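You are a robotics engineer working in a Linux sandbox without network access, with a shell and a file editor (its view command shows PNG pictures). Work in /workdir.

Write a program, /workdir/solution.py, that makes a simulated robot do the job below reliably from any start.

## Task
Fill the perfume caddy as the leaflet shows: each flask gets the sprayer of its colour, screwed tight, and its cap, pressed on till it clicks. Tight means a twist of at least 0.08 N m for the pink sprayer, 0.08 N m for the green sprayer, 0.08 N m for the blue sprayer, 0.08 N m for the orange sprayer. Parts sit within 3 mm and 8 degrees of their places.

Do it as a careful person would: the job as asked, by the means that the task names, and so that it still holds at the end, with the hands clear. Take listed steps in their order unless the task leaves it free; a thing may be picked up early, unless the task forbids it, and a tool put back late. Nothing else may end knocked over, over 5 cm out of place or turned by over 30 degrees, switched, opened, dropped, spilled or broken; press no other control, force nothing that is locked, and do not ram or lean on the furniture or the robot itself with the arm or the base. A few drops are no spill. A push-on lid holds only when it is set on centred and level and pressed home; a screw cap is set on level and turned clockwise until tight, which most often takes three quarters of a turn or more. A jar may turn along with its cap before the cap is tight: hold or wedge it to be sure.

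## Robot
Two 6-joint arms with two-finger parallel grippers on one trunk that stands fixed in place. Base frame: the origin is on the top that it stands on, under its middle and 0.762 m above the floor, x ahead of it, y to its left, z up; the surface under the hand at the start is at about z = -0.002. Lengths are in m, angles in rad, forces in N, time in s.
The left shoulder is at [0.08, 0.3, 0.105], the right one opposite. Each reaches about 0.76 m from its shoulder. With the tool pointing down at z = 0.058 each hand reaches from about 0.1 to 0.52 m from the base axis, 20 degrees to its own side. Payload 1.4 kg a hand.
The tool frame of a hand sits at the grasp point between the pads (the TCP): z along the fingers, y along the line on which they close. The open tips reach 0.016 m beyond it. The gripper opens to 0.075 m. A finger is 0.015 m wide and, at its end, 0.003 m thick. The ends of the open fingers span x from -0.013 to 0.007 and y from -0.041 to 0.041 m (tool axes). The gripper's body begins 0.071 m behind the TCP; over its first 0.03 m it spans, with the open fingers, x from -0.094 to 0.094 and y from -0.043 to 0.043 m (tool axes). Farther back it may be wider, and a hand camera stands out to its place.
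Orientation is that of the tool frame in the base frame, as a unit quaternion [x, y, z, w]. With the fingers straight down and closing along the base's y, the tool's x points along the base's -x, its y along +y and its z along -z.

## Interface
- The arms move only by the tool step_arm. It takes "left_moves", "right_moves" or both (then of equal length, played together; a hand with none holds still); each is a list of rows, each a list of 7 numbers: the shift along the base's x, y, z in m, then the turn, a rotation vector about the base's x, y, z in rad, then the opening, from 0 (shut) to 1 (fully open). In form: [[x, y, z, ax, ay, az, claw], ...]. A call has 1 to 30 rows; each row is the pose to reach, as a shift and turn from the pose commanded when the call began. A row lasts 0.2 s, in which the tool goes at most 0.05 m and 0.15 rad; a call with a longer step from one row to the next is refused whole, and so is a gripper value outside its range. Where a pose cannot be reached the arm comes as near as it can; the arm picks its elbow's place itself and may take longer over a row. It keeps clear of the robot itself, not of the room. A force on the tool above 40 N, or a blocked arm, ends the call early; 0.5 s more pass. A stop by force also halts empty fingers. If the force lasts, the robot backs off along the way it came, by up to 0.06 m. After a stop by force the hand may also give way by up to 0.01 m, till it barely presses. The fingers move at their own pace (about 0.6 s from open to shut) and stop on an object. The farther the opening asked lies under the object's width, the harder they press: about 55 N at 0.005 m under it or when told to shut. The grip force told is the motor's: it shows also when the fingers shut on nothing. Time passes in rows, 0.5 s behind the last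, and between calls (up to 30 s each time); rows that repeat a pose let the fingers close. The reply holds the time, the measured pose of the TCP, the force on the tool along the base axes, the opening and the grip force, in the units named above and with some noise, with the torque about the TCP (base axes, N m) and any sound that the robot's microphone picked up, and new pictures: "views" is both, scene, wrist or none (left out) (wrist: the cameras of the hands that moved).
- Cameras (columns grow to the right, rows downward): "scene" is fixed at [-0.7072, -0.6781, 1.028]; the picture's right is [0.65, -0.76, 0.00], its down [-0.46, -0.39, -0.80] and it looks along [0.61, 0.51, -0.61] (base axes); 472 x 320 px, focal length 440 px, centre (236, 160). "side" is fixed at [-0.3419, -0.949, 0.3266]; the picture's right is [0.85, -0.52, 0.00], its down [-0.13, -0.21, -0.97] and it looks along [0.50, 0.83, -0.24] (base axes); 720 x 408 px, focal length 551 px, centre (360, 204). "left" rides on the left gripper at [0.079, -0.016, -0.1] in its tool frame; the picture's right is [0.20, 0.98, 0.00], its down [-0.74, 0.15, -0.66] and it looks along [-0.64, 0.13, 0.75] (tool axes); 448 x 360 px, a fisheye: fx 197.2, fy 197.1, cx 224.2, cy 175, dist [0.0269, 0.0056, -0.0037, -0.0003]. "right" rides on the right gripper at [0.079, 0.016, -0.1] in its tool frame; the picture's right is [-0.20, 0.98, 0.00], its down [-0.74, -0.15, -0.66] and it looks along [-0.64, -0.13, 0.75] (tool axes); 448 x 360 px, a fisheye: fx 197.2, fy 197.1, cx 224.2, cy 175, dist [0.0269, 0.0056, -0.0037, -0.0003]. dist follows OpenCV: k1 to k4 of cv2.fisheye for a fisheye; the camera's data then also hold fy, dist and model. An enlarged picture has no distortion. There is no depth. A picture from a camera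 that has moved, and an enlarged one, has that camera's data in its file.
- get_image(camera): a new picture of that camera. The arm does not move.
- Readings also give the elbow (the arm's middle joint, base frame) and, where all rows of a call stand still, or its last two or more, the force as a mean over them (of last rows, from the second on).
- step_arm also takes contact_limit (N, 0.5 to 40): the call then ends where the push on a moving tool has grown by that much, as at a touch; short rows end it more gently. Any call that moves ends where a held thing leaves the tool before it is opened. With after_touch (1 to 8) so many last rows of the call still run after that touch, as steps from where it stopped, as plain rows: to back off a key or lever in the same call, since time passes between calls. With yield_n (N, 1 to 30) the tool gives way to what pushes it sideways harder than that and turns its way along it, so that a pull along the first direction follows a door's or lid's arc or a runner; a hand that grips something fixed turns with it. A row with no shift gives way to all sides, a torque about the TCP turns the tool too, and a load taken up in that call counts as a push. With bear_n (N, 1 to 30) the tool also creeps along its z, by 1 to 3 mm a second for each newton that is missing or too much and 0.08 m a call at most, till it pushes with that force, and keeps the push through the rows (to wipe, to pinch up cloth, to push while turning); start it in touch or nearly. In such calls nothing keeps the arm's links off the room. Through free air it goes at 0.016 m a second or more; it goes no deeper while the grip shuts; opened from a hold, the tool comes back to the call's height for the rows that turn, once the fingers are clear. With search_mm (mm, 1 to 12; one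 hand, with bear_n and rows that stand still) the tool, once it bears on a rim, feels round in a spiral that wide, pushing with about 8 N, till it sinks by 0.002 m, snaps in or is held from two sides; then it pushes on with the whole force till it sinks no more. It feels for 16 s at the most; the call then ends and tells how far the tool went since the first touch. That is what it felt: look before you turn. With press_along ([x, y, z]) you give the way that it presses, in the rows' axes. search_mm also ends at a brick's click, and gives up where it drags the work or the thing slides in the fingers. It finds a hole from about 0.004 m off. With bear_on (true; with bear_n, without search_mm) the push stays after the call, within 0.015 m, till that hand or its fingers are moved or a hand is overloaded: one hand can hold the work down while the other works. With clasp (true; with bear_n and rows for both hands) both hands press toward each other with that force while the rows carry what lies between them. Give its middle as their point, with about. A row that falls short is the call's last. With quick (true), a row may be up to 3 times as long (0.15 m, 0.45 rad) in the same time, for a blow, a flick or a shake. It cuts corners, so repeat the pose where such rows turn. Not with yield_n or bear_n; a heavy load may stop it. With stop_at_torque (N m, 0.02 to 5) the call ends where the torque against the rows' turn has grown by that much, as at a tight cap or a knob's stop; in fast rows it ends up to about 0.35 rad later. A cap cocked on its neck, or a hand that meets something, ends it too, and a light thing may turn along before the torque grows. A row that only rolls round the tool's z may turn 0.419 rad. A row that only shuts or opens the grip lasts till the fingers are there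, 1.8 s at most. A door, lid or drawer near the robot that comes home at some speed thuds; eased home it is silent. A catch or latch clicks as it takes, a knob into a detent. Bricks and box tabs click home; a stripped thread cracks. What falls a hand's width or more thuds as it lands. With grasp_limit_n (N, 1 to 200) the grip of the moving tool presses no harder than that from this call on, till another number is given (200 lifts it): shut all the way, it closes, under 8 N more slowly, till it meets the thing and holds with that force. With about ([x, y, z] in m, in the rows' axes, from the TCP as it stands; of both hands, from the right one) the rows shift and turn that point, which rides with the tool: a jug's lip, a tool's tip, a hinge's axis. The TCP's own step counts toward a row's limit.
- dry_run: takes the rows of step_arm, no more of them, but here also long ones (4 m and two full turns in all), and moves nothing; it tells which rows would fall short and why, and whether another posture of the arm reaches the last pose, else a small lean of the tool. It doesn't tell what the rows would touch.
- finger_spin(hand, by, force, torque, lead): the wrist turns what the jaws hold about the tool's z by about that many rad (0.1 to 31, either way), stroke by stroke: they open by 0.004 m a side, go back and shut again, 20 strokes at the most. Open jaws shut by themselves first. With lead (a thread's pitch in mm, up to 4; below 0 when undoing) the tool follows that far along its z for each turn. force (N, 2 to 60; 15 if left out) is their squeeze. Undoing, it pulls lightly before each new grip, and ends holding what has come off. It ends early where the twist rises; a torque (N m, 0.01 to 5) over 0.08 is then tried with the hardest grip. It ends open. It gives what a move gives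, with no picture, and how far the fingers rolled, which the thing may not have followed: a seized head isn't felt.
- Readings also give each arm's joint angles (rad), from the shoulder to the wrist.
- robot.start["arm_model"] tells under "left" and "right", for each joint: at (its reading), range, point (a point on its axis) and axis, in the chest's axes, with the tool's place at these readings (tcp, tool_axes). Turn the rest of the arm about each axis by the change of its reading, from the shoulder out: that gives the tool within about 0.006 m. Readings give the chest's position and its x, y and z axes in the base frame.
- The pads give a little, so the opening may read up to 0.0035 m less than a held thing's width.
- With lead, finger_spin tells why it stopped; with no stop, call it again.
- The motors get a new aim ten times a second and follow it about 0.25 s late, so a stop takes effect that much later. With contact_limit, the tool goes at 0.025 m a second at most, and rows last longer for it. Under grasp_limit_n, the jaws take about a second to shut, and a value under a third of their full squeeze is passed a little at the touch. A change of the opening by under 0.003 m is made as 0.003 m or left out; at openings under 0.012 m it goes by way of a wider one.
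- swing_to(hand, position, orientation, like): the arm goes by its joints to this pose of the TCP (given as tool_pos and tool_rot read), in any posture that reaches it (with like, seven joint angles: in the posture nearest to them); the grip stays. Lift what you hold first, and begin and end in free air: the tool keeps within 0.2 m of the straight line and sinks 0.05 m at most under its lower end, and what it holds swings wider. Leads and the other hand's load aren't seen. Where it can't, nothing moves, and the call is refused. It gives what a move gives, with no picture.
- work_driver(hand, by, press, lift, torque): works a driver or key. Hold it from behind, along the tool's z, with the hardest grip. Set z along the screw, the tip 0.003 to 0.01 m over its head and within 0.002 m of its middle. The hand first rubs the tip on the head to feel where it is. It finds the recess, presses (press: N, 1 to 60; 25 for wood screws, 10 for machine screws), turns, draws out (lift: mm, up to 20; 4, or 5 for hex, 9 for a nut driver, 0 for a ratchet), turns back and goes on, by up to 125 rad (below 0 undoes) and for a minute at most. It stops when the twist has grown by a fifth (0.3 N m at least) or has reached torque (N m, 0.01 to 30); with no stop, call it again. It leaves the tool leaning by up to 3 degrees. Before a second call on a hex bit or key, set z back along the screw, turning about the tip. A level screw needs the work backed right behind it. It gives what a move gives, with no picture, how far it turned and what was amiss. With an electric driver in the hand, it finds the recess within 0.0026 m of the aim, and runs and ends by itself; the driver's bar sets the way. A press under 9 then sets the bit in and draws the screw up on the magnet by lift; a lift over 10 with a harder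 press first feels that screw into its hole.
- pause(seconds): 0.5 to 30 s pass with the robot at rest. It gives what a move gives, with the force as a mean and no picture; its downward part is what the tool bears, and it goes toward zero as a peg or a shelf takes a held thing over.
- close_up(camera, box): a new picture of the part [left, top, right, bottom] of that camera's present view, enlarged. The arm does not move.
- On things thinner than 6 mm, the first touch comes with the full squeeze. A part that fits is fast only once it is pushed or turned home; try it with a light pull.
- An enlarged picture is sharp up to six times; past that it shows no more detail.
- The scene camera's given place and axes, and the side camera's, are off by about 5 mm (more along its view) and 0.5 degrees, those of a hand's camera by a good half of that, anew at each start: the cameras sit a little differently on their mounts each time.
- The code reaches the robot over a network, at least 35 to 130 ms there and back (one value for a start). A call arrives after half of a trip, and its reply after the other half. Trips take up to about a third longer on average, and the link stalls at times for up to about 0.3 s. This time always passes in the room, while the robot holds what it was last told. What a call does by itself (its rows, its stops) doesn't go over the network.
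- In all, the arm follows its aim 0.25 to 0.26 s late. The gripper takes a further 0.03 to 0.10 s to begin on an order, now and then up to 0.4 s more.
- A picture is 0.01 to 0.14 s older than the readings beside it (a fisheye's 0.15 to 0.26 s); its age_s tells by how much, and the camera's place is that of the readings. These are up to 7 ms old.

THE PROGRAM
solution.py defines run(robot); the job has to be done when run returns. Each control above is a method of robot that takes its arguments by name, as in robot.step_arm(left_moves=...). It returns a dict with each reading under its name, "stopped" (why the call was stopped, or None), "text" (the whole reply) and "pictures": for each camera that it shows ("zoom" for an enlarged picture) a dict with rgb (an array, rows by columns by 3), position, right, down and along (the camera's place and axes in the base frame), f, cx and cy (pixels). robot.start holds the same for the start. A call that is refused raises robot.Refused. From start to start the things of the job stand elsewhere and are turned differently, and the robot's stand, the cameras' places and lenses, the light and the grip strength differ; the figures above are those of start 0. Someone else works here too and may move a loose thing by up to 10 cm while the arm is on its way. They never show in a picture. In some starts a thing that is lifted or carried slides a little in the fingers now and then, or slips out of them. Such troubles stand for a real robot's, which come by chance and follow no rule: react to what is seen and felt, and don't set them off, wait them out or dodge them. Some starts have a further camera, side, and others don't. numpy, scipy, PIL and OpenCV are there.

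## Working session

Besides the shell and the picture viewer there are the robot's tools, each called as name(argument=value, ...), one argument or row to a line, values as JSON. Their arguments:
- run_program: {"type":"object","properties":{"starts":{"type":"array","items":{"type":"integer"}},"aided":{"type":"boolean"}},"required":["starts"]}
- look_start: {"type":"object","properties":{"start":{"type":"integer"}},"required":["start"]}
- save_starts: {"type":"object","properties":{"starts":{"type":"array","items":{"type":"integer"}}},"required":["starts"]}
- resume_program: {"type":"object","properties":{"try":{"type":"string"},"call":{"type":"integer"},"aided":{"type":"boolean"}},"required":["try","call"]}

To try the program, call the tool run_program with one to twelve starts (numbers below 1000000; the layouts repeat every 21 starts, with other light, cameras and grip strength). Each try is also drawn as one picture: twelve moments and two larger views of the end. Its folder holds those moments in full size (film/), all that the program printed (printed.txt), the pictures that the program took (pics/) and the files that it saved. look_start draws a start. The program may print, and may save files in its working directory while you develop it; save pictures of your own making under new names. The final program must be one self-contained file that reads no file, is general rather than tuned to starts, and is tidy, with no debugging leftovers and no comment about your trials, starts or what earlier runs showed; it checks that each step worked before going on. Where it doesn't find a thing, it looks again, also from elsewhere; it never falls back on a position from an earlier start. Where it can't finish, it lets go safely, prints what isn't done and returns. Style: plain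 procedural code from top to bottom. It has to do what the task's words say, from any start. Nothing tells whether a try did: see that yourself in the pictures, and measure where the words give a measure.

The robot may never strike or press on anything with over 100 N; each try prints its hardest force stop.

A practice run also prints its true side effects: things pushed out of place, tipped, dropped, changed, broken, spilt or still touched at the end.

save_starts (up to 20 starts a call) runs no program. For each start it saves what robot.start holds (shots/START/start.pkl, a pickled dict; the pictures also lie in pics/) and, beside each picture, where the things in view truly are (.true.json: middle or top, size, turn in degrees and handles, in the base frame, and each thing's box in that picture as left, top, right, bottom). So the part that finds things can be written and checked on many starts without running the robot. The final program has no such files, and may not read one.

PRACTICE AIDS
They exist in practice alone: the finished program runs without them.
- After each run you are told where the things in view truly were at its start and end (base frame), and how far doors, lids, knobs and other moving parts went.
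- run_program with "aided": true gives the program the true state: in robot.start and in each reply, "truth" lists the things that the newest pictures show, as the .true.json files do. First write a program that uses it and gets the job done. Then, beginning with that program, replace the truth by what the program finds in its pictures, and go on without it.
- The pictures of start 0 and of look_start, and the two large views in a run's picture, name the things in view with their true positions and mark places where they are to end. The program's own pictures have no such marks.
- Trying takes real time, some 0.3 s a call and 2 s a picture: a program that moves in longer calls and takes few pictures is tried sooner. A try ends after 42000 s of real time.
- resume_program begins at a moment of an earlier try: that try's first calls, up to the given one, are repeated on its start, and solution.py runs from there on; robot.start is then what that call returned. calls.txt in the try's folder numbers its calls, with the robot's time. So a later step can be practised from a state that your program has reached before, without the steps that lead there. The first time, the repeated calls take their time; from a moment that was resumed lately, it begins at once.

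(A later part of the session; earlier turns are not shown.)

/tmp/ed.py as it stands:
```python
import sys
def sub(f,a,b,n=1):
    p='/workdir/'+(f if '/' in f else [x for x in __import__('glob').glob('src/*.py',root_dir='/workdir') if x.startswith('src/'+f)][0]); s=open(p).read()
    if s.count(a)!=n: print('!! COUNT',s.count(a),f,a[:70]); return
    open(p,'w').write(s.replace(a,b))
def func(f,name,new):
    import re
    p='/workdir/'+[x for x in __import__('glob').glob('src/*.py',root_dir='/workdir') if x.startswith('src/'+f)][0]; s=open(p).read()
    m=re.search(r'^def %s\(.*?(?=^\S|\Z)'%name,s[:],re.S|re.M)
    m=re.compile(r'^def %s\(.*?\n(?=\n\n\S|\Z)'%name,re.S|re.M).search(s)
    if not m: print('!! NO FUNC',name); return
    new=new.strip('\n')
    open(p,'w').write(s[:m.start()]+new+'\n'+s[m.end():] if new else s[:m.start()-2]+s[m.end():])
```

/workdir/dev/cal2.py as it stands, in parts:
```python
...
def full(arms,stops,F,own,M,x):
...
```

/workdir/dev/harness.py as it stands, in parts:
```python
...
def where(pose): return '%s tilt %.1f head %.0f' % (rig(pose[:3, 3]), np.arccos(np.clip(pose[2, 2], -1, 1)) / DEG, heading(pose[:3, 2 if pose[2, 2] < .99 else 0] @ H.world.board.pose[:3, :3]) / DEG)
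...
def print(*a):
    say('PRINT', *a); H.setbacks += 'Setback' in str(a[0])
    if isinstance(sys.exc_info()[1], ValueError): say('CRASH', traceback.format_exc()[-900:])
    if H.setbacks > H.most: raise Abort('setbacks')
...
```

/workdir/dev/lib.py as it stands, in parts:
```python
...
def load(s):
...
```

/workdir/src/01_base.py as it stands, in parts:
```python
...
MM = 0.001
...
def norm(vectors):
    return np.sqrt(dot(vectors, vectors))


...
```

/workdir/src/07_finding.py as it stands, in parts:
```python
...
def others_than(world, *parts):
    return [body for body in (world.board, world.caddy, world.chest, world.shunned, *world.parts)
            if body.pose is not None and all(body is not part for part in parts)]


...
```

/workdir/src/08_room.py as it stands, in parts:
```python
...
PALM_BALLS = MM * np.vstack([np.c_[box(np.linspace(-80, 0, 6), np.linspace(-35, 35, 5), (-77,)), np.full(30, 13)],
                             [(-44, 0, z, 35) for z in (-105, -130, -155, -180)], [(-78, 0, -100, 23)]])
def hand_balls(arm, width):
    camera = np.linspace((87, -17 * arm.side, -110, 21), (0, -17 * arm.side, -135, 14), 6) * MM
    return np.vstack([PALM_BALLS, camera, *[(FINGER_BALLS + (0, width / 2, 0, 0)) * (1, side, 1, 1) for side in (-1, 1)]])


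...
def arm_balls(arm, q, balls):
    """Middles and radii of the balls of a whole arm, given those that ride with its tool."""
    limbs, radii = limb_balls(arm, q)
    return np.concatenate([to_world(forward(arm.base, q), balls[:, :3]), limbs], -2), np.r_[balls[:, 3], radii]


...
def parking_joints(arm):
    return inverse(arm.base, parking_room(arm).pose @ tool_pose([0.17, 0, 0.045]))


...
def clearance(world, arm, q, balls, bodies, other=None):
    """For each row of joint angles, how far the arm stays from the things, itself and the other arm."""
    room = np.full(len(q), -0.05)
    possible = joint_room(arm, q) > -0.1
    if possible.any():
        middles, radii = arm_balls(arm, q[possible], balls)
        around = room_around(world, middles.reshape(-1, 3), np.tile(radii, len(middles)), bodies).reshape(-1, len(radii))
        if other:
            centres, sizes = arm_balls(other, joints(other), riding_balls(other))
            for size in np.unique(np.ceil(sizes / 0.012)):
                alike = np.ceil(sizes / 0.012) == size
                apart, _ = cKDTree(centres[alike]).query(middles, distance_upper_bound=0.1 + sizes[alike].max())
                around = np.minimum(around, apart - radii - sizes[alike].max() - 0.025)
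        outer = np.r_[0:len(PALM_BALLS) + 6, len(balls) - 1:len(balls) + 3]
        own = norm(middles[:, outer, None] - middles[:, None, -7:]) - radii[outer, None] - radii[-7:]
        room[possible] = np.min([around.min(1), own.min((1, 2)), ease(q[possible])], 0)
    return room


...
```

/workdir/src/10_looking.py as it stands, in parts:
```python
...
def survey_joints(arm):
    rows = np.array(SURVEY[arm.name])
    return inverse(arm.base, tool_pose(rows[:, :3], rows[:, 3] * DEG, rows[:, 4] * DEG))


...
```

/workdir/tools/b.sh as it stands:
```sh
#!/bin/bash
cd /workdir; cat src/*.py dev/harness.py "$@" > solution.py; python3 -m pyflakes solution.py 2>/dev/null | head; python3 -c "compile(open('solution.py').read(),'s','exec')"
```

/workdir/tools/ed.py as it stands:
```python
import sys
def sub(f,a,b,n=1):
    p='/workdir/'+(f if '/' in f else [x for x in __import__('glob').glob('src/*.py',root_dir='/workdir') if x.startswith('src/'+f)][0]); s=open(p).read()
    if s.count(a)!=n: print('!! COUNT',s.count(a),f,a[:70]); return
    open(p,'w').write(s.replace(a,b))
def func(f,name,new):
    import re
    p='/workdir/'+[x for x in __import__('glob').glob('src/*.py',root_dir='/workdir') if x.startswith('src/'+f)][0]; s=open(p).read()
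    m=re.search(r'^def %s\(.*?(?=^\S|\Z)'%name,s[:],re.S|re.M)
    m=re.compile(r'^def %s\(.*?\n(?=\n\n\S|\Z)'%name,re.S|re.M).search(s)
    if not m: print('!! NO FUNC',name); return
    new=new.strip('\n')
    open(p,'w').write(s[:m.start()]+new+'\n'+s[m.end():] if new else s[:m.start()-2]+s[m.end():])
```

View /tmp/m.png

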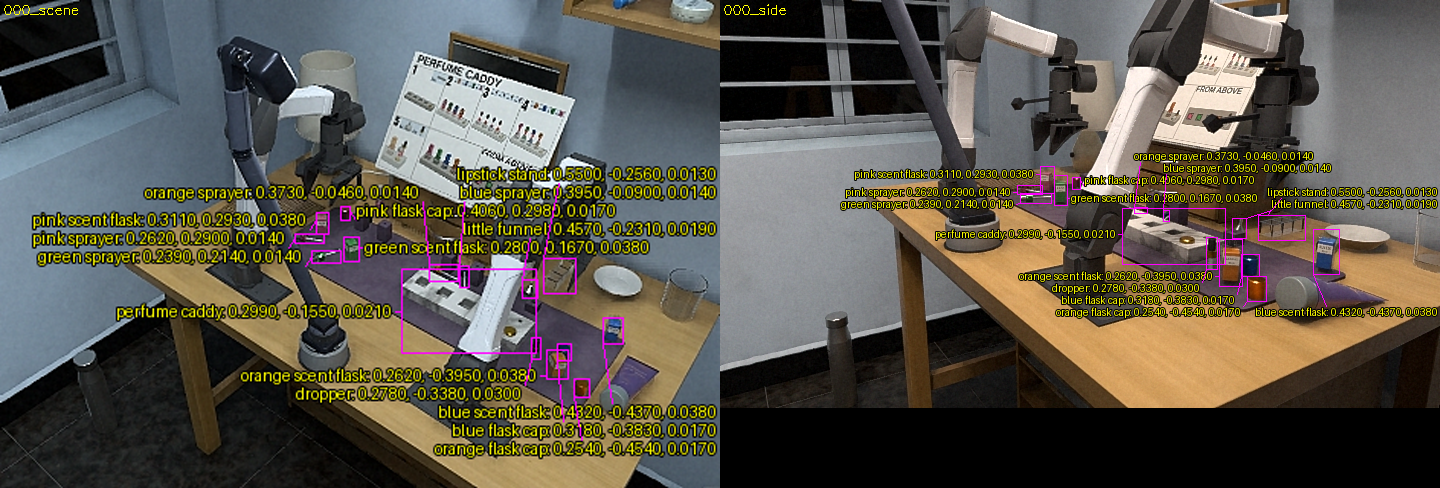

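```bash
cd /workdir && cat > dev/dry3.py <<'E'
exec(open('/workdir/dev/lib.py').read())
from scipy.optimize import minimize
d=pickle.load(open('runs/030_start19/dry.pkl','rb'))
arms,_,_=load(19)
np.set_printoptions(precision=1)
M=[];B=[]
for n,q,t in d:
    a=arms[n]; a.base=a.given_base
    balls=hand_balls(a,.075)
    mid,rad=arm_balls(a,q[None],balls); mid=mid[0]
    if (norm(mid[:,:2])-rad).min()<.05 or 'at its end' in t: continue
    M.append(mid-a.base[:3,3]); B.append('meet the robot' in t)
M=np.array(M);B=np.array(B); nb=len(balls); print(nb,len(M))
big=np.flatnonzero(rad[:nb+4]>.008); print(len(big))
def own(p):
    c=np.concatenate([M[:,-7:-1],np.zeros((len(M),2,3))+[[0,0,-p[0]/1e3],[0,0,-p[1]/1e3]]],1); r=np.r_[np.full(4,p[2]),p[3],p[4],p[5],p[6]]/1e3
    return ((norm(M[:,big,None]-c[:,None])-rad[big,None]-r).min((1,2)))*1e3
p0=np.array([30,70,48,48,48,48,48.])
f=lambda p: np.logaddexp(0,own(p)*np.where(B,1,-1)/3).sum()+.002*((p-p0)**2).sum()
p=minimize(f,p0,method='Powell').x; print(p,f(p0),f(p))
for p in (p,np.array([30,70,48,60,60,60,60]),np.array([30,70,60,60,60,60,60])):
    o=own(p); print('bad',np.sort(o[B])[-15:]); print('good',np.sort(o[~B])[:25])
E
python3 dev/dry3.py
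```

```text
235 298
87
[30.  61.5 39.5 40.  50.9 48.  79.6] 127.32819102536078 60.90048159351916
bad [-2.6 -2.2 -1.9 -1.7 -0.9 -0.3  0.   2.6  3.9  3.9  5.5 10.5 11.1 17.2 19.4]
good [-16.   -9.2  -7.4  -5.9  -5.5  -5.2  -3.7  -2.7  -1.8  -1.2  -0.5  -0.4   1.8   1.9   2.9   3.5   3.7   4.    4.1   4.9   5.9   6.1   6.8   7.    7.5]
bad [-4.3 -4.1 -3.8 -3.6 -3.4 -0.5  2.9  3.9  7.   8.1  9.2 12.1 19.3 20.1 27.4]
good [-16.3 -14.6 -13.  -11.8 -10.9 -10.4  -9.6  -9.5  -7.5  -7.4  -6.2  -5.2  -5.2  -4.6  -4.2  -3.5  -3.2  -2.4  -2.4  -1.4  -1.3  -0.5  -0.3   0.8   1.5]
bad [-4.3 -4.1 -3.8 -3.6 -3.4 -0.5  2.9  3.9  7.   8.1  9.2 12.1 19.3 20.1 27.4]
good [-16.8 -14.6 -14.4 -13.  -11.8 -10.9 -10.5 -10.4  -9.6  -9.5  -9.   -8.5  -7.5  -7.4  -6.2  -5.2  -5.2  -4.6  -4.2  -3.5  -3.3  -2.4  -1.4  -1.3  -0.5]
```

```bash
cd /workdir && python3 - <<'E'
exec(open('/workdir/tools/ed.py').read())
sub('08','''        outer = np.r_[0:len(PALM_BALLS) + 6, len(balls) - 1:len(balls) + 3]
        own = norm(middles[:, outer, None] - middles[:, None, -7:]) - radii[outer, None] - radii[-7:]
''','''        outer = np.flatnonzero(radii[:len(balls) + 4] > 10 * MM)
        inner = middles[:, None, -7:] - np.outer(np.arange(7) == 6, 0.03 * Z)
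        own = norm(middles[:, outer, None] - inner) - radii[outer, None] - np.repeat([0.045, 0.055, 0.085], [4, 2, 1])
''')
E
cat > /tmp/t.py <<'E'
exec(open('/workdir/dev/lib.py').read())
import pickle
def und(f):
    u=pickle.Unpickler(open(f,'rb')); u.persistent_load=lambda _:None; return u.load()
w=und(sorted(glob.glob('runs/028_start19/c*.pkl'))[0])
for a in w.arms:
    q=np.vstack([parking_joints(a),survey_joints(a)])
    print((clearance(w,a,q,hand_balls(a,.075),others_than(w))*1000).round())
E
python3 /tmp/t.py; cat dev/plan4.py; cat tools/l.sh tools/ev.sh
```

```text
[20. 20. 20. 20. 20. 20. 20. 20. 20. 20. 20. 20. 20.]
[20. 20. 20. 20. 20. 20. 20. 20. 20. 20. 20. 20. 20. 20. 20.]
exec(open('/workdir/dev/lib.py').read())
def txt(D,p):
    k=choose_pick(D,p)
    if k.worth<=HOPELESS: return 'none'
    a=k.arm; c=clearance(D,a,inverse(a.base,shifted(k.tool,2*MM*Z+k.way*np.linspace(0,1,12)[:,None])),hand_balls(a,k.hold.opening),others_than(D,p)).min()
    return '%s%.0f w%.0f c%.1f h%.0f l%.0f sk%.0f sw%.0f'%(a.name[0],k.worth,k.hold.width*1e3,c*1e3,k.values[0]*1e3,k.values[3]/DEG,k.values[4]/DEG,k.values[7]/DEG)
for s,col in eval(sys.argv[1]):
    o=[]
    for sh in (0,.03):
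        D=loadp(s); d=-sh*D.origin[:3,1]
        for b in [D.board,D.caddy]+[p for p in D.parts if ground_under(D,p.pose[:3,3])>D.origin[2,3]-.03]: b.pose=shifted(b.pose,d)
        for p in D.parts:
            if p.kind=='sprayer' and p.colour[0]==col: o.append(txt(D,p)); break
            p.pose=seat(D,p)
    print(s,col,(to_local(D.board.pose,p.pose[:3,3])*1e3).round(),' | '.join(o),flush=True)
#!/bin/bash
d=/workdir/runs/${1:-$(ls /workdir/runs | tail -1)}; echo $d; sed -E 's/^ *([0-9]+) +[0-9.]+ /\1 /; s/ +/ /g; s/\[ /[/g; s/ \]/]/g; s/\. / /g; s/\.\]/]/g' $d/log.txt | cut -c1-${W:-220}
#!/bin/bash
cd /workdir/runs; for d in $1_start*; do echo "== $d"; W=${W:-190} ../tools/l.sh $d | grep -E 'SETBACK|MOVED|CRASH|ABORT|FAILED|lower False|!!|inspect .* False|NOTE' | grep -v "torque grew\|None heard: snap$" | head -${N:-12}; done
```

```bash
cd /workdir && cat src/07_finding.py; sed -n 95,196p src/04_shapes.py
```

```text
# ---------------------------------------------------------------- finding the things

CELL, SPACE_LOW, SPACE_HIGH = 5 * MM, np.array([-0.62, -0.2, -0.026]), np.array([0.42, 0.3, 0.06])


def find_chest(views, rig):
    """Looks for the chest along the board's far side."""
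    model = make_body("chest", chest_solids())
    chests = [placed(model, rig[0].pose @ frame([x, y, 0])) for x in np.arange(-0.27, 0, 0.03) for y in (0.17, 0.2)]
    spread = np.array([0.02, 0.02, 0.001, 0.001, 0.001, 0.05])
    chest = max(chests, key=lambda each: refine(each, views, spread, (0.024, 0.008), rig))
    refine(chest, views, spread, (0.006,), rig)
    return chest


def learn_light(arm, views, origin):
    """Notes how this arm's camera renders the caddy, the board and the table."""
    def typical(xs, ys, z):
        points = to_world(origin, box(xs, ys, (z,)) * MM)
        return np.nanmedian(colours_at([view for view in views if view.arm is arm], points), (0, 1))
    white = typical(range(-140, 100, 10), (-35, -25, 25, 35), 0)
    arm.light = Record(white=white, board=typical(range(-480, 300, 20), (-90, -70, 70), BOARD_TOP) / white,
                       table=typical(range(-480, 300, 20), (-140, -120), TABLE_TOP) / white)


def paint_map(view):
    """For each pixel, one bit for every paint that it could show."""
    if not hasattr(view, "paints"):
        light, focal = view.arm.light, view.lens["f"]
        rgb = cv2.GaussianBlur(view.rgb.astype(np.float32) + 1, (0, 0), 0.3 + focal / 600) / light.white
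        hue, depth, value = cv2.split(cv2.cvtColor(rgb, cv2.COLOR_RGB2HSV))
        tint = rgb / (rgb @ np.ones((3, 1), np.float32))
        board, table = [np.abs(tint - ground / ground.sum()) @ np.ones(3, np.float32) < limit
                        for ground, limit in ((light.board, 0.055), (light.table, 0.11))]
        shade = np.log(value + 0.1)
        detail = cv2.GaussianBlur(np.abs(shade - cv2.GaussianBlur(shade, (0, 0), focal / 100)), (0, 0), focal / 150)
        detail = np.minimum(500 * detail, 255).astype(np.uint8)
        busy = detail > 12 + 1.5 * cv2.medianBlur(detail, int(min(focal / 4, 250)) | 1)
        warm = depth > 1.15 - light.table.min() / light.table.max()
        grey = (depth < 0.3) & ~board & ~table
        masks = dict(pink=(hue > 315) & (depth > 0.3), green=(abs(hue - 125) < 30) & (depth > 0.3),
                     blue=(abs(hue - 217) < 16) & (depth > 0.45), orange=(abs(hue - 25) < 16) & warm,
                     gold=(abs(hue - 37) < 17) & (warm | busy & (depth > 0.5)), white=grey & (value > 0.7 * light.board.max()),
                     black=grey & (value < 0.8 * light.board.max()), steel=(grey | busy & (depth < 0.5)) & ~((abs(hue - 150) < 45) & (depth > 0.15)),
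                     ground=(board | table) & ~busy)
        view.paints = sum(mask.astype(np.uint16) << PAINTS.index(paint) for paint, mask in masks.items())
    return view.paints


def painted(view, *paints):
    return (paint_map(view) & sum(1 << PAINTS.index(paint) for paint in set(paints)) > 0) * view.clear.astype(np.float32)


def paint_votes(views, points, others=()):
    """For each paint and point, how many views show that paint there; row 0 counts all views."""
    votes = np.zeros((len(PAINTS), len(points)), np.int16)
    for view in views:
        local = to_local(view.pose, points).astype(np.float32)
        ahead = np.flatnonzero(local[:, 2] > 0.02)
        bits = look_up((paint_map(view) | 1) * view.clear, to_pixels(view.lens, local[ahead]).round())
        bits[hidden(points[ahead], view.pose[:3, 3], others, 1 * MM)] = 0
        votes[:, ahead] += (bits >> np.arange(len(PAINTS), dtype=np.uint16)[:, None] & 1).astype(np.int16)
    return votes


def paint_space(views, world):
    """Cells over the table, and for each paint the share of the views that show it there."""
    cells = grid(*[np.arange(low, high, CELL) for low, high in zip(SPACE_LOW, SPACE_HIGH)])
    points = to_world(world.origin, cells.reshape(-1, 3))
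    votes = paint_votes(views, points)
    filled = (votes[0] >= 2) & (votes[PAINTS.index("ground")] < 0.4 * votes[0])
    filled[filled] = distance(world.chest, points[filled]) > 4 * MM
    votes[:, ~filled] = 0
    votes[:, filled] = paint_votes(views, points[filled], [world.board, world.caddy, world.chest])
    votes[PAINTS.index("ground")] = votes[0] - votes[PAINTS.index("ground")]
    return dict(zip(PAINTS, (votes / (votes[0] + np.float32(1))).reshape((-1,) + cells.shape[:3])))


def blobs(share):
    """Middles of the compact blobs in a paint's shares, in the cells' frame, the strongest first."""
    weight = share ** 3
    mass = ndimage.gaussian_filter(weight, 1.2) - 1.5 * ndimage.gaussian_filter(weight, (4, 4, 1.2))
    peaks = np.argwhere((mass == ndimage.maximum_filter(mass, 3)) & (mass > 0.01))
    cells, middles = np.argwhere(weight > 0.005), []
    for middle in sorted(peaks, key=lambda peak: -mass[tuple(peak)])[:60]:
        near = cells[norm(cells - middle) < 8]
        for _ in range(3):
            middle = np.average(near, 0, weight[tuple(near.T)] * np.exp(-(norm(near - middle) / 2.6) ** 4))
        if all(norm(middle - other) > 2.5 for other in middles):
            middles.append(middle)
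    return [SPACE_LOW + CELL * middle for middle in middles]


def pointing(axes):
    """Rotations that bring z onto the axes and keep y level."""
    return turn(Z, heading(axes)) @ turn(Y, np.arccos(np.clip(axes[..., 2], -1, 1)))


def rested(world, part, poses):
    """The poses lowered or raised till the part touches the ground."""
    corners = to_world(poses, part.corners)
    inner = 0.7 * corners + 0.3 * poses[..., None, :3, 3]
    return shifted(poses, (ground_under(world, inner) - corners[..., 2]).max(-1)[..., None] * Z)


def filling(part, views, poses, shifts):
    """For each pose and shift, how well the outlines of the part's pieces enclose their paints."""
    scores = []
    for piece in part.solids:
        if not piece.paint or piece.flat:
            continue
        corners = to_world(poses, piece.corners[::1 + len(piece.corners) // 40])
        middle, score = corners.mean((0, 1)), 0
        for view in views:
            around = turn(Z, np.arange(8) * np.pi / 4)[:, 0] @ pointing(unit(view.pose[:3, 3] - middle)).T
            rim = np.take_along_axis(corners, (corners @ around.T).argmax(1)[..., None], 1)
            rim, around = (rim + np.roll(rim, 1, 1)) / 2, unit(around + np.roll(around, 1, 0))
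            moves, own = project(view, middle + shifts) - project(view, middle), painted(view, piece.paint)
            inside, outside = [project(view, rim + gap * MM * around)[:, None] + moves[:, None]
                               for gap in (-1.5, 6 if piece.paint == "steel" else 3)]
            covered = (own + painted(view, *[other.paint for other in part.solids])) / 2 if piece is part.core else own
            score += (look_up(covered, inside) - 0.8 * look_up(own, outside)).mean(-1) / len(views)
        scores.append(np.maximum(score, 0) + 0.1)
    return np.prod(scores, 0) ** (1 / len(scores))


def likely_poses(world, part, views, middle):
    """Ways in which the part could stand or lie with its main piece near the middle, and a score."""
    tilts = dict(sprayer=np.arange(8, 125, 8), dropper=[80, 100], funnel=[15, 115], cap=[18, 90, 180]).get(part.kind, [90])
    headings = np.arange(0, 360, 6 if part.kind == "sprayer" else 12) * DEG
    upright = turn(Z, np.arange(0, 90, 22.5 if part.kind == "flask" else 90) * DEG)
    turns = np.vstack([upright, *(turn(Z, headings)[:, None] @ turn(Y, np.multiply(tilts, DEG)))])
    poses = frame(middle, turns) @ frame(-part.core.middle)
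    if part.kind == "sprayer":
        shifts = box(*[(-3, 0, 3)] * 3) * MM
    else:
        poses, shifts = rested(world, part, poses), box(*[np.linspace(-9, 9, 7)] * 2, (0,)) * MM
    scores = filling(part, views, poses, shifts)
    poses, scores = shifted(poses, shifts[scores.argmax(1)]), scores.max(1)
    best, chosen = scores.max(), list(poses[:len(upright)])
    while len(chosen) < 7:
        scores -= poses[:, :3, 2] @ chosen[-1][:3, 2] > np.cos(17 * DEG)
        chosen.append(poses[scores.argmax()])
    return best, chosen


def best_views(views, point, others, count):
    """The sharpest views of a point, each from another place."""
    chosen = []
    for view in sorted(views, key=lambda each: norm(each.pose[:3, 3] - point) / each.lens["f"]):
        eye = view.pose[:3, 3]
        if len(chosen) < count and all(norm(eye - other.pose[:3, 3]) > MM for other in chosen) \
                and in_picture(view, point + box(*[(-9, 9)] * 3) * MM).mean() > 0.7 and not hidden(point[None], eye, others):
            chosen.append(view)
    return chosen


def likeness(part, views, others):
    """How well the views show every paint of the part where it is placed, from 0 to 1."""
    edges = gather_edges(views, part, 3 * MM, others)
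    if edges is None:
        return 0.0
    _, merit = nearest_edges(edges, 0 * edges.grain, 0.6 * MM)
    paints = part.paints[edges.index]
    counts = np.bincount(paints)
    means = (np.bincount(paints, merit) + 1.5) / (counts + 10)
    top = max(to_world(part.pose, part.corners)[:, 2]) - part.pose[2, 3]
    votes = paint_votes(views, part.pose[:3, 3] + top * Z + box((-6, 0, 6), (-6, 0, 6), (25,)) * MM)
    taller = len(views) > 3 and not votes[PAINTS.index("ground")].all()
    return np.exp(np.average(np.log(means), weights=np.sqrt(counts))) * (1 - 0.25 * taller)


def fit_part(part, poses, views, others):
    """The part at the best of the poses after refinement, with its likeness."""
    spread, tries = np.repeat([4 * MM, 0.2], 3), [placed(part, pose) for pose in poses]
    for count, reaches, keep in ((5, (5 * MM,), 3), (9, (4 * MM, 2.5 * MM), 1)):
        for each in tries:
            refine(each, views[:count], spread, reaches, others)
            each.likeness = likeness(each, views[:count], others)
        tries = sorted(tries, key=lambda each: -each.likeness)[:keep]
    return tries[0]


def others_than(world, *parts):
    return [body for body in (world.board, world.caddy, world.chest, world.shunned, *world.parts)
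            if body.pose is not None and all(body is not part for part in parts)]


def sightings(world, part, views, space):
    """Fits of the part to the likeliest blobs that no other thing accounts for, the best first."""
    others, tries = others_than(world, part), []
    covered = sum(space[paint] for paint in {piece.paint for piece in part.solids} - {None})
    for middle in blobs(np.minimum(np.minimum(covered, space[None]), 1.4 * space[part.core.paint])):
        point = to_world(world.origin, middle)
        if len(tries) < 16 and all(distance(body, point) > 0 for body in others):
            near = best_views(views, point, others, 9)
            if near:
                tries.append((*likely_poses(world, part, near[:6], point), near))
    tries.sort(key=lambda each: -each[0])
    return sorted([fit_part(part, poses, near, others) for _, poses, near in tries[:4]], key=lambda fit: -fit.likeness)


def note_clutter(world, space):
    """Whatever else stands on the table: cells never seen as ground, from the table up."""
    solid_cells = (space["ground"] > 0.88 * space[None]) & (space[None] > 0.7)
    world.clutter = np.cumprod(solid_cells, 2).astype(bool) & solid_cells[..., :3].all(2, keepdims=True)
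    sort_out_clutter(world)


def sort_out_clutter(world):
    """Takes the known things out of the clutter, and measures the room around the rest."""
    points = to_world(world.origin, SPACE_LOW + CELL * np.argwhere(world.clutter[..., :1]))
    known = np.min([distance(body, points) for body in others_than(world)], 0) < 12 * MM
    for arm in world.arms:
        known |= norm((points - arm.base[:3, 3])[:, :2]) < 0.15
    world.clutter[world.clutter[..., 0]] &= ~known[:, None]
    world.room = CELL * ndimage.distance_transform_edt(~np.pad(world.clutter, ((0, 0), (0, 0), (0, 14))))
    solids = dict(flask=flask_solids, sprayer=sprayer_solids, cap=cap_solids, funnel=funnel_solids,
                  dropper=dropper_solids)[kind](colour)
    return make_body(f"{colour} {kind}" if colour else kind, solids, None, kind=kind, colour=colour,
                     core=next(piece for piece in solids if piece.paint), missed=0, seated=False, fast=False,
                     tries=0, failed_picks=[])


POCKETS = dict(zip(COLOURS, (-117.0, -57.0, 3.0, 63.0)))
BOSS, HOLE = (120.0, -19.9), (120.0, 25.5)
CADDY_HALF, BOARD_HALF, BOARD_MIDDLE = (147.15, 42.7), (410, 125), (-92.5, 20)
BOARD_TOP, TABLE_TOP = -28, -34
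STANDS = [(-382, 105, 22), (-307, 105, 22), (-112, 105, 22), (-37, 105, 22), (113, 105, -4)]


def caddy_solids():
    return [solid(box(*np.outer(CADDY_HALF, (-1, 1)), (BOARD_TOP + 1, -0.7)), spacing=8),
            solid(lathe((13, 0), (13, 5), (11, 7), at=BOSS)),
            *[marking(lathe(rim, at=HOLE, sides=16)) for rim in ((5.7, 0), (4.15, -1.5))],
            *[marking(box((x - half, x + half), (-half, half), (z,)), spacing=5)
              for x in POCKETS.values() for half, z in ((16.2, 0), (14.7, -1.5))]]


def board_solids():
    corners = [lathe((12, TABLE_TOP), (12, BOARD_TOP), at=BOARD_MIDDLE + np.subtract(BOARD_HALF, 12) * (x, y), sides=12)
               for x in (-1, 1) for y in (-1, 1)]
    return [solid(np.vstack(corners), spacing=16),
            *[solid(box((x - 14, x + 14), (y - 14, y + 14), (BOARD_TOP, top)), spacing=8) for x, y, top in STANDS],
            *[marking(lathe((3, top - 1), at=(x, y), sides=12)) for x, y, top in STANDS[:4]]]


def ground_under(world, points):
    """Height of the table, the board or the caddy under the points."""
    on_board = (np.abs(to_local(world.board.pose, points)[..., :2] / MM - BOARD_MIDDLE) < BOARD_HALF).all(-1)
    on_caddy = (np.abs(to_local(world.caddy.pose, points)[..., :2] / MM) < CADDY_HALF).all(-1)
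    return world.board.pose[2, 3] + MM * np.select([on_caddy, on_board], [0, BOARD_TOP], TABLE_TOP)


def chest_solids():
    """The chest of drawers behind the board, with its handles and the leaflet on its easel."""
    handles = [np.vstack([box((-x, x), (y, 0), (z - 5, z + 5)) for x, y in ((54, -1), (40, -21), (18, -34))])
               for z in (12, 81)]
    leaflet = box((-210, 210), (0, 3), (-10, 292)) @ turn(X, 30 * DEG) + (0, -19, 140)
    return [*[solid(box((-165.5, 165.5), (0, 12), z), spacing=12) for z in ((-22, 43), (49, 113))],
            solid(box((-170, 170), (6, 220), (TABLE_TOP, 127)), spacing=0),
            solid(leaflet, spacing=12),
            solid(np.vstack([leaflet, box((-210, 210), (160,), (127,))]), opaque=False, spacing=0),
            *[solid(corners, opaque=False, spacing=0) for corners in handles]]


def shunned_solids():
    """Room beyond the board's far corners for things too tall or too clear for the survey to show."""
    return [solid(corners, opaque=False, spacing=0) for corners in (
        lathe((70, TABLE_TOP), (115, 100), (105, 360), at=(-618, 245), sides=12), box((80, 135), (190, 310), (TABLE_TOP, 2)))]


def finger_piece(*sections):
    """Corners of a finger's stretch from (z, x of its slanted edge, thickness) sections."""
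    return np.vstack([box((back, 7), (0, thickness), (z,)) for z, back, thickness in sections])


FINGER_SECTIONS = [(16, -4, 3), (-15, -33, 8), (-35, -57, 16), (-48, -95, 23), (-68, -95, 23)]
FINGERS = [make_body("finger", [solid(finger_piece(*pair) * [1, side, 1])
                                for pair in zip(FINGER_SECTIONS, FINGER_SECTIONS[1:])]) for side in (-1, 1)]
PALM = make_body("palm", [solid(box((-90, 9), (-45, 45), (-86, -66))),
                          solid(lathe((30, -190), (30, -86), at=(-44, 0), sides=12)),
                          solid(box((-91, -70), (-20, 20), (-113, -86)))])


def hand_bodies(pose, width):
    return [placed(PALM, pose)] + [placed(finger, pose @ frame(side * width / 2 * Y))
                                   for finger, side in zip(FINGERS, (-1, 1))]


def hidden(points, eye, bodies, margin=-0.25 * MM):
    """Which points have a body, grown by the margin, between them and the eye."""
    covered = np.zeros(len(points), bool)
    if not len(points):
        return covered
    middle = points.mean(0)
    spread = norm(points - middle).max() + margin
    for body in bodies:
        if norm(np.cross(body.pose[:3, 3] - middle, unit(eye - middle))) > body.radius + spread:
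            continue
        start, origin = to_local(body.pose, points), to_local(body.pose, eye)
        way = origin - start
        for piece in body.solids:
            if not piece.opaque:
                continue
            share = np.clip(dot(piece.middle - start, way) / dot(way, way), 0, 1)
            near = ~covered & (norm(start + share[:, None] * way - piece.middle) < piece.radius + margin)
            if near.any():
                height = start[near] @ piece.planes[:, :3].T + piece.planes[:, 3] - margin
                rate = way[near] @ piece.planes[:, :3].T + 1e-12
                enter = np.where(rate < 0, -height / rate, 0).max(1)
                covered[near] = np.where(rate > 0, -height / rate, 1).min(1) > np.maximum(enter, 0)
    return covered


def distance(body, points):
    """At least how far the points are outside the body; negative inside."""
    local = to_local(body.pose, points)
    return np.min([(local @ piece.bounds[:, :3].T + piece.bounds[:, 3]).max(-1) for piece in body.solids], 0)
```

```bash
cd /workdir && tools/b.sh && df -h . | tail -1 && du -sh runs
```

```text
/dev/vda        252G  7.8G   74G  10% /
6.3G	runs
```

run_program(
  starts=[1,3,5,7,8,10],
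  aided=true,
)

```text
start 1: the program ran to its end; ended at 1874 s after 1275 calls; force stops 0; side effects: none; picture: runs/031_start1/film.png
truly, at the start (base frame, m): pink scent flask middle [0.249, 0.294, 0.039], turned 22.0 degrees; green scent flask middle [0.269, 0.123, 0.039], turned 149.0 degrees; blue scent flask middle [0.264, -0.464, 0.039], turned -96.0 degrees; orange scent flask middle [0.206, -0.429, 0.039], turned 162.0 degrees; little funnel middle [0.364, -0.361, 0.023], turned -98.0 degrees; dropper middle [0.422, -0.113, 0.032], turned 75.0 degrees; pink sprayer middle [0.408, 0.086, 0.016], turned -92.0 degrees; pink flask cap middle [0.461, 0.278, 0.019], turned 174.0 degrees; green sprayer middle [0.37, 0.277, 0.016], turned 3.0 degrees; green flask cap middle [0.351, 0.181, 0.019], turned 167.0 degrees; blue sprayer middle [0.404, -0.275, 0.01], turned 87.0 degrees; blue flask cap middle [0.287, -0.405, 0.019], turned -110.0 degrees; orange sprayer middle [0.419, -0.164, 0.016], turned -51.0 degrees; orange flask cap middle [0.352, -0.453, 0.019], turned 29.0 degrees; nail polish cap middle [0.54, 0.275, 0.044], turned -90.0 degrees; perfume caddy middle [0.27, -0.181, 0.023], turned -96.0 degrees
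truly, at the end (base frame, m): pink scent flask middle [0.283, -0.064, 0.045], turned -98.0 degrees; green scent flask middle [0.277, -0.124, 0.045], turned 83.0 degrees; blue scent flask middle [0.27, -0.183, 0.045], turned -10.0 degrees; orange scent flask middle [0.263, -0.243, 0.045], turned -100.0 degrees; little funnel middle [0.238, -0.297, 0.051], turned -77.0 degrees; dropper middle [0.282, -0.302, 0.039], turned -150.0 degrees; pink sprayer middle [0.283, -0.064, 0.061], turned 149.0 degrees; pink flask cap middle [0.283, -0.064, 0.099], turned 175.0 degrees; green sprayer middle [0.277, -0.124, 0.061], turned -90.0 degrees; green flask cap middle [0.277, -0.124, 0.099], turned -173.0 degrees; blue sprayer middle [0.27, -0.183, 0.061], turned -49.0 degrees; blue flask cap middle [0.27, -0.183, 0.099], turned -42.0 degrees; orange sprayer middle [0.263, -0.243, 0.061], turned 25.0 degrees; orange flask cap middle [0.263, -0.243, 0.099], turned 56.0 degrees; face wash tube cap middle [0.178, -0.534, 0.031], turned 82.0 degrees; face wash tube middle [0.259, -0.546, 0.016], turned 82.0 degrees
truly, parts that move: upper vanity chest drawer slides from 0 (shut) to 150 (open) mm: 0 at the start, 0 to 0 on the way, 0 at the end; lower vanity chest drawer slides from 0 (shut) to 150 (open) mm: 0 at the start, 0 to 0 on the way, 0 at the end
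setbacks 0 unfinished []

start 3: the program ran to its end; ended at 2948 s after 1631 calls; force stops 0; side effects: none; picture: runs/031_start3/film.png
truly, at the start (base frame, m): pink scent flask middle [0.236, 0.145, 0.037], turned -102.0 degrees; green scent flask middle [0.291, 0.178, 0.037], turned -157.0 degrees; blue scent flask middle [0.321, -0.405, 0.037], turned -46.0 degrees; orange scent flask middle [0.376, -0.359, 0.037], turned 171.0 degrees; little funnel middle [0.451, -0.335, 0.021], turned -115.0 degrees; dropper middle [0.438, -0.2, 0.03], turned 51.0 degrees; pink sprayer middle [0.374, 0.162, 0.014], turned 150.0 degrees; pink flask cap middle [0.259, 0.249, 0.017], turned -48.0 degrees; green sprayer middle [0.344, 0.207, 0.014], turned 160.0 degrees; green flask cap middle [0.367, 0.276, 0.017], turned 89.0 degrees; blue sprayer middle [0.39, -0.091, 0.014], turned -92.0 degrees; blue flask cap middle [0.246, -0.369, 0.017], turned 87.0 degrees; orange sprayer middle [0.434, -0.14, 0.014], turned 120.0 degrees; orange flask cap middle [0.451, -0.395, 0.017], turned 174.0 degrees; nail polish cap middle [0.508, 0.25, 0.042], turned -92.0 degrees; nail polish cap middle [0.516, 0.33, 0.042], turned -83.0 degrees
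truly, at the end (base frame, m): pink scent flask middle [0.305, -0.039, 0.043], turned 179.0 degrees; green scent flask middle [0.306, -0.099, 0.043], turned 178.0 degrees; blue scent flask middle [0.307, -0.159, 0.043], turned 90.0 degrees; orange scent flask middle [0.308, -0.219, 0.043], turned -92.0 degrees; little funnel middle [0.288, -0.277, 0.049], turned -104.0 degrees; dropper middle [0.334, -0.276, 0.037], turned 29.0 degrees; pink sprayer middle [0.305, -0.039, 0.059], turned -106.0 degrees; pink flask cap middle [0.305, -0.039, 0.097], turned 19.0 degrees; green sprayer middle [0.306, -0.099, 0.059], turned -76.0 degrees; green flask cap middle [0.131, -0.277, 0.009], turned 75.0 degrees; blue sprayer middle [0.307, -0.159, 0.059], turned -109.0 degrees; blue flask cap middle [0.307, -0.159, 0.097], turned 165.0 degrees; orange sprayer middle [0.308, -0.219, 0.059], turned -103.0 degrees; orange flask cap middle [0.308, -0.219, 0.097], turned -156.0 degrees; face wash tube cap middle [0.261, -0.519, 0.029], turned 89.0 degrees; checked cloth middle [0.313, 0.475, 0.0], its own corners [[0.212, 0.361, 0.001], [0.418, 0.367, 0.001], [0.409, 0.581, 0.003], [0.201, 0.572, 0.0]], 98% lying open
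truly, parts that move: upper vanity chest drawer slides from 0 (shut) to 150 (open) mm: 0 at the start, 0 to 0 on the way, 0 at the end
setbacks 7 unfinished ['green cap']

start 5: the program ran to its end; ended at 1924 s after 1314 calls; force stops 0; side effects: none; picture: runs/031_start5/film.png
truly, at the start (base frame, m): pink scent flask middle [0.324, 0.29, 0.037], turned 155.0 degrees; green scent flask middle [0.244, 0.188, 0.037], turned -178.0 degrees; blue scent flask middle [0.182, -0.421, 0.037], turned 76.0 degrees; orange scent flask middle [0.26, -0.422, 0.037], turned 95.0 degrees; little funnel middle [0.36, -0.202, 0.021], turned 9.0 degrees; dropper middle [0.381, -0.099, 0.03], turned 175.0 degrees; pink sprayer middle [0.389, 0.291, 0.014], turned 132.0 degrees; pink flask cap middle [0.264, 0.241, 0.017], turned -3.0 degrees; green sprayer middle [0.38, 0.196, 0.014], turned -141.0 degrees; green flask cap middle [0.439, 0.292, 0.017], turned 141.0 degrees; blue sprayer middle [0.413, -0.189, 0.014], turned -103.0 degrees; blue flask cap middle [0.34, -0.467, 0.017], turned -108.0 degrees; orange sprayer middle [0.356, -0.252, 0.014], turned -124.0 degrees; orange flask cap middle [0.41, -0.466, 0.009], turned 88.0 degrees; nail polish cap middle [0.532, 0.284, 0.042], turned -89.0 degrees; nail polish cap middle [0.514, 0.205, 0.042], turned -98.0 degrees
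truly, at the end (base frame, m): pink scent flask middle [0.282, -0.06, 0.043], turned 83.0 degrees; green scent flask middle [0.276, -0.12, 0.043], turned 172.0 degrees; blue scent flask middle [0.27, -0.179, 0.043], turned 173.0 degrees; orange scent flask middle [0.265, -0.239, 0.043], turned 173.0 degrees; little funnel middle [0.24, -0.295, 0.049], turned -72.0 degrees; dropper middle [0.285, -0.299, 0.037], turned 170.0 degrees; pink sprayer middle [0.282, -0.06, 0.059], turned -101.0 degrees; pink flask cap middle [0.282, -0.06, 0.097], turned 82.0 degrees; green sprayer middle [0.276, -0.12, 0.059], turned -108.0 degrees; green flask cap middle [0.276, -0.12, 0.097], turned 76.0 degrees; blue sprayer middle [0.27, -0.179, 0.059], turned -34.0 degrees; blue flask cap middle [0.27, -0.179, 0.097], turned -1.0 degrees; orange sprayer middle [0.265, -0.239, 0.059], turned -102.0 degrees; orange flask cap middle [0.265, -0.239, 0.097], turned 82.0 degrees; face wash tube cap middle [0.184, -0.532, 0.029], turned 83.0 degrees; face wash tube middle [0.265, -0.543, 0.014], turned 83.0 degrees
truly, parts that move: upper vanity chest drawer slides from 0 (shut) to 150 (open) mm: 0 at the start, 0 to 0 on the way, 0 at the end
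setbacks 0 unfinished []

start 7: the program ran to its end; ended at 2065 s after 1407 calls; force stops 0; side effects: none; picture: runs/031_start7/film.png
truly, at the start (base frame, m): pink scent flask middle [0.258, 0.226, 0.03], turned 26.0 degrees; green scent flask middle [0.317, 0.204, 0.03], turned -112.0 degrees; blue scent flask middle [0.332, -0.44, 0.03], turned -74.0 degrees; orange scent flask middle [0.463, -0.416, 0.03], turned -58.0 degrees; little funnel middle [0.402, -0.156, 0.014], turned -63.0 degrees; dropper middle [0.407, -0.22, 0.023], turned -21.0 degrees; pink sprayer middle [0.274, 0.166, 0.007], turned 93.0 degrees; pink flask cap middle [0.332, 0.285, 0.01], turned 168.0 degrees; green sprayer middle [0.257, 0.294, 0.007], turned 24.0 degrees; green flask cap middle [0.211, 0.203, 0.01], turned 27.0 degrees; blue sprayer middle [0.449, -0.316, 0.007], turned 109.0 degrees; blue flask cap middle [0.364, -0.364, 0.01], turned -20.0 degrees; orange sprayer middle [0.419, -0.085, 0.007], turned 103.0 degrees; orange flask cap middle [0.493, -0.472, 0.004], turned -20.0 degrees; nail polish cap middle [0.492, 0.264, 0.035], turned -89.0 degrees; nail polish cap middle [0.496, 0.344, 0.035], turned -80.0 degrees
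truly, at the end (base frame, m): pink scent flask middle [0.305, -0.036, 0.036], turned -87.0 degrees; green scent flask middle [0.31, -0.096, 0.036], turned -179.0 degrees; blue scent flask middle [0.315, -0.156, 0.036], turned 1.0 degrees; orange scent flask middle [0.319, -0.215, 0.036], turned 92.0 degrees; little funnel middle [0.303, -0.274, 0.042], turned -133.0 degrees; dropper middle [0.349, -0.271, 0.03], turned 90.0 degrees; pink sprayer middle [0.305, -0.036, 0.053], turned -99.0 degrees; pink flask cap middle [0.305, -0.036, 0.09], turned -122.0 degrees; green sprayer middle [0.31, -0.096, 0.053], turned -116.0 degrees; green flask cap middle [0.31, -0.096, 0.09], turned -20.0 degrees; blue sprayer middle [0.315, -0.156, 0.053], turned -114.0 degrees; blue flask cap middle [0.315, -0.156, 0.09], turned 25.0 degrees; orange sprayer middle [0.319, -0.215, 0.053], turned -19.0 degrees; orange flask cap middle [0.319, -0.215, 0.09], turned 78.0 degrees; face wash tube cap middle [0.288, -0.517, 0.022], turned 92.0 degrees; checked cloth middle [0.285, 0.478, -0.006], its own corners [[0.191, 0.359, -0.006], [0.396, 0.376, -0.006], [0.375, 0.589, -0.004], [0.168, 0.568, -0.007]], 98% lying open
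truly, parts that move: upper vanity chest drawer slides from 0 (shut) to 150 (open) mm: 0 at the start, 0 to 0 on the way, 0 at the end; lower vanity chest drawer slides from 0 (shut) to 150 (open) mm: 0 at the start, 0 to 0 on the way, 0 at the end
setbacks 0 unfinished []

start 8: the program ran to its end; ended at 2355 s after 1567 calls; force stops 0; side effects: none; picture: runs/031_start8/film.png
truly, at the start (base frame, m): pink scent flask middle [0.216, 0.165, 0.04], turned 133.0 degrees; green scent flask middle [0.304, 0.316, 0.04], turned -15.0 degrees; blue scent flask middle [0.31, -0.377, 0.04], turned 171.0 degrees; orange scent flask middle [0.38, -0.355, 0.04], turned 66.0 degrees; little funnel middle [0.387, -0.166, 0.024], turned -45.0 degrees; dropper middle [0.407, -0.071, 0.032], turned 25.0 degrees; pink sprayer middle [0.185, 0.229, 0.016], turned 161.0 degrees; pink flask cap middle [0.323, 0.182, 0.02], turned -177.0 degrees; green sprayer middle [0.398, 0.301, 0.016], turned -122.0 degrees; green flask cap middle [0.391, 0.242, 0.02], turned 54.0 degrees; blue sprayer middle [0.363, -0.292, 0.016], turned -91.0 degrees; blue flask cap middle [0.249, -0.387, 0.02], turned 105.0 degrees; orange sprayer middle [0.389, -0.029, 0.016], turned 14.0 degrees; orange flask cap middle [0.2, -0.37, 0.02], turned -170.0 degrees; nail polish cap middle [0.462, 0.268, 0.045], turned -91.0 degrees; nail polish cap middle [0.47, 0.348, 0.045], turned -82.0 degrees
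truly, at the end (base frame, m): pink scent flask middle [0.263, -0.024, 0.046], turned 89.0 degrees; green scent flask middle [0.265, -0.084, 0.046], turned -91.0 degrees; blue scent flask middle [0.267, -0.143, 0.046], turned 179.0 degrees; orange scent flask middle [0.268, -0.204, 0.046], turned -91.0 degrees; little funnel middle [0.25, -0.262, 0.052], turned -41.0 degrees; dropper middle [0.428, -0.069, 0.022], turned 28.0 degrees; pink sprayer middle [0.263, -0.024, 0.062], turned 144.0 degrees; pink flask cap middle [0.263, -0.024, 0.1], turned 96.0 degrees; green sprayer middle [0.265, -0.084, 0.062], turned -110.0 degrees; green flask cap middle [0.265, -0.084, 0.1], turned -57.0 degrees; blue sprayer middle [0.267, -0.143, 0.062], turned -113.0 degrees; blue flask cap middle [0.267, -0.143, 0.1], turned -179.0 degrees; orange sprayer middle [0.268, -0.204, 0.062], turned -118.0 degrees; orange flask cap middle [0.268, -0.204, 0.1], turned 152.0 degrees; face wash tube cap middle [0.224, -0.504, 0.032], turned 90.0 degrees; checked cloth middle [0.265, 0.491, 0.003], its own corners [[0.166, 0.376, 0.004], [0.372, 0.384, 0.004], [0.359, 0.598, 0.005], [0.151, 0.586, 0.003]], 98% lying open
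truly, parts that move: upper vanity chest drawer slides from 0 (shut) to 150 (open) mm: 0 at the start, 0 to 0 on the way, 0 at the end; lower vanity chest drawer slides from 0 (shut) to 150 (open) mm: 0 at the start, 0 to 0 on the way, 0 at the end
setbacks 8 unfinished ['dropper']

start 10: the program ran to its end; ended at 2020 s after 1362 calls; force stops 0; side effects: none; picture: runs/031_start10/film.png
truly, at the start (base frame, m): pink scent flask middle [0.223, 0.297, 0.034], turned -16.0 degrees; green scent flask middle [0.273, 0.156, 0.034], turned 76.0 degrees; blue scent flask middle [0.393, -0.431, 0.034], turned 9.0 degrees; orange scent flask middle [0.366, -0.363, 0.034], turned 60.0 degrees; little funnel middle [0.439, -0.198, 0.018], turned -41.0 degrees; dropper middle [0.419, -0.329, 0.026], turned -37.0 degrees; pink sprayer middle [0.36, 0.182, 0.01], turned 137.0 degrees; pink flask cap middle [0.356, 0.268, 0.013], turned -49.0 degrees; green sprayer middle [0.268, 0.196, 0.01], turned 95.0 degrees; green flask cap middle [0.419, 0.328, 0.013], turned -131.0 degrees; blue sprayer middle [0.461, -0.023, 0.004], turned 15.0 degrees; blue flask cap middle [0.299, -0.42, 0.013], turned -82.0 degrees; orange sprayer middle [0.391, -0.142, 0.01], turned 6.0 degrees; orange flask cap middle [0.479, -0.423, 0.013], turned -150.0 degrees; nail polish cap middle [0.493, 0.274, 0.039], turned -89.0 degrees; perfume caddy middle [0.316, -0.143, 0.017], turned -86.0 degrees
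truly, at the end (base frame, m): pink scent flask middle [0.307, -0.026, 0.04], turned -87.0 degrees; green scent flask middle [0.312, -0.085, 0.04], turned 94.0 degrees; blue scent flask middle [0.316, -0.145, 0.04], turned 93.0 degrees; orange scent flask middle [0.321, -0.206, 0.04], turned -179.0 degrees; little funnel middle [0.305, -0.266, 0.046], turned -26.0 degrees; dropper middle [0.35, -0.261, 0.033], turned 110.0 degrees; pink sprayer middle [0.307, -0.026, 0.056], turned -102.0 degrees; pink flask cap middle [0.307, -0.026, 0.094], turned -17.0 degrees; green sprayer middle [0.312, -0.085, 0.056], turned -103.0 degrees; green flask cap middle [0.312, -0.085, 0.094], turned -150.0 degrees; blue sprayer middle [0.316, -0.145, 0.056], turned -104.0 degrees; blue flask cap middle [0.316, -0.145, 0.094], turned 98.0 degrees; orange sprayer middle [0.321, -0.206, 0.056], turned -14.0 degrees; orange flask cap middle [0.321, -0.206, 0.094], turned -39.0 degrees; face wash tube cap middle [0.291, -0.508, 0.025], turned 92.0 degrees; checked cloth middle [0.285, 0.488, -0.003], its own corners [[0.191, 0.368, -0.003], [0.397, 0.386, -0.003], [0.374, 0.598, -0.001], [0.167, 0.577, -0.004]], 98% lying open
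truly, parts that move: upper vanity chest drawer slides from 0 (shut) to 150 (open) mm: 0 at the start, 0 to 0 on the way, 0 at the end; lower vanity chest drawer slides from 0 (shut) to 150 (open) mm: 0 at the start, 0 to 0 on the way, 0 at the end
setbacks 0 unfinished []
```

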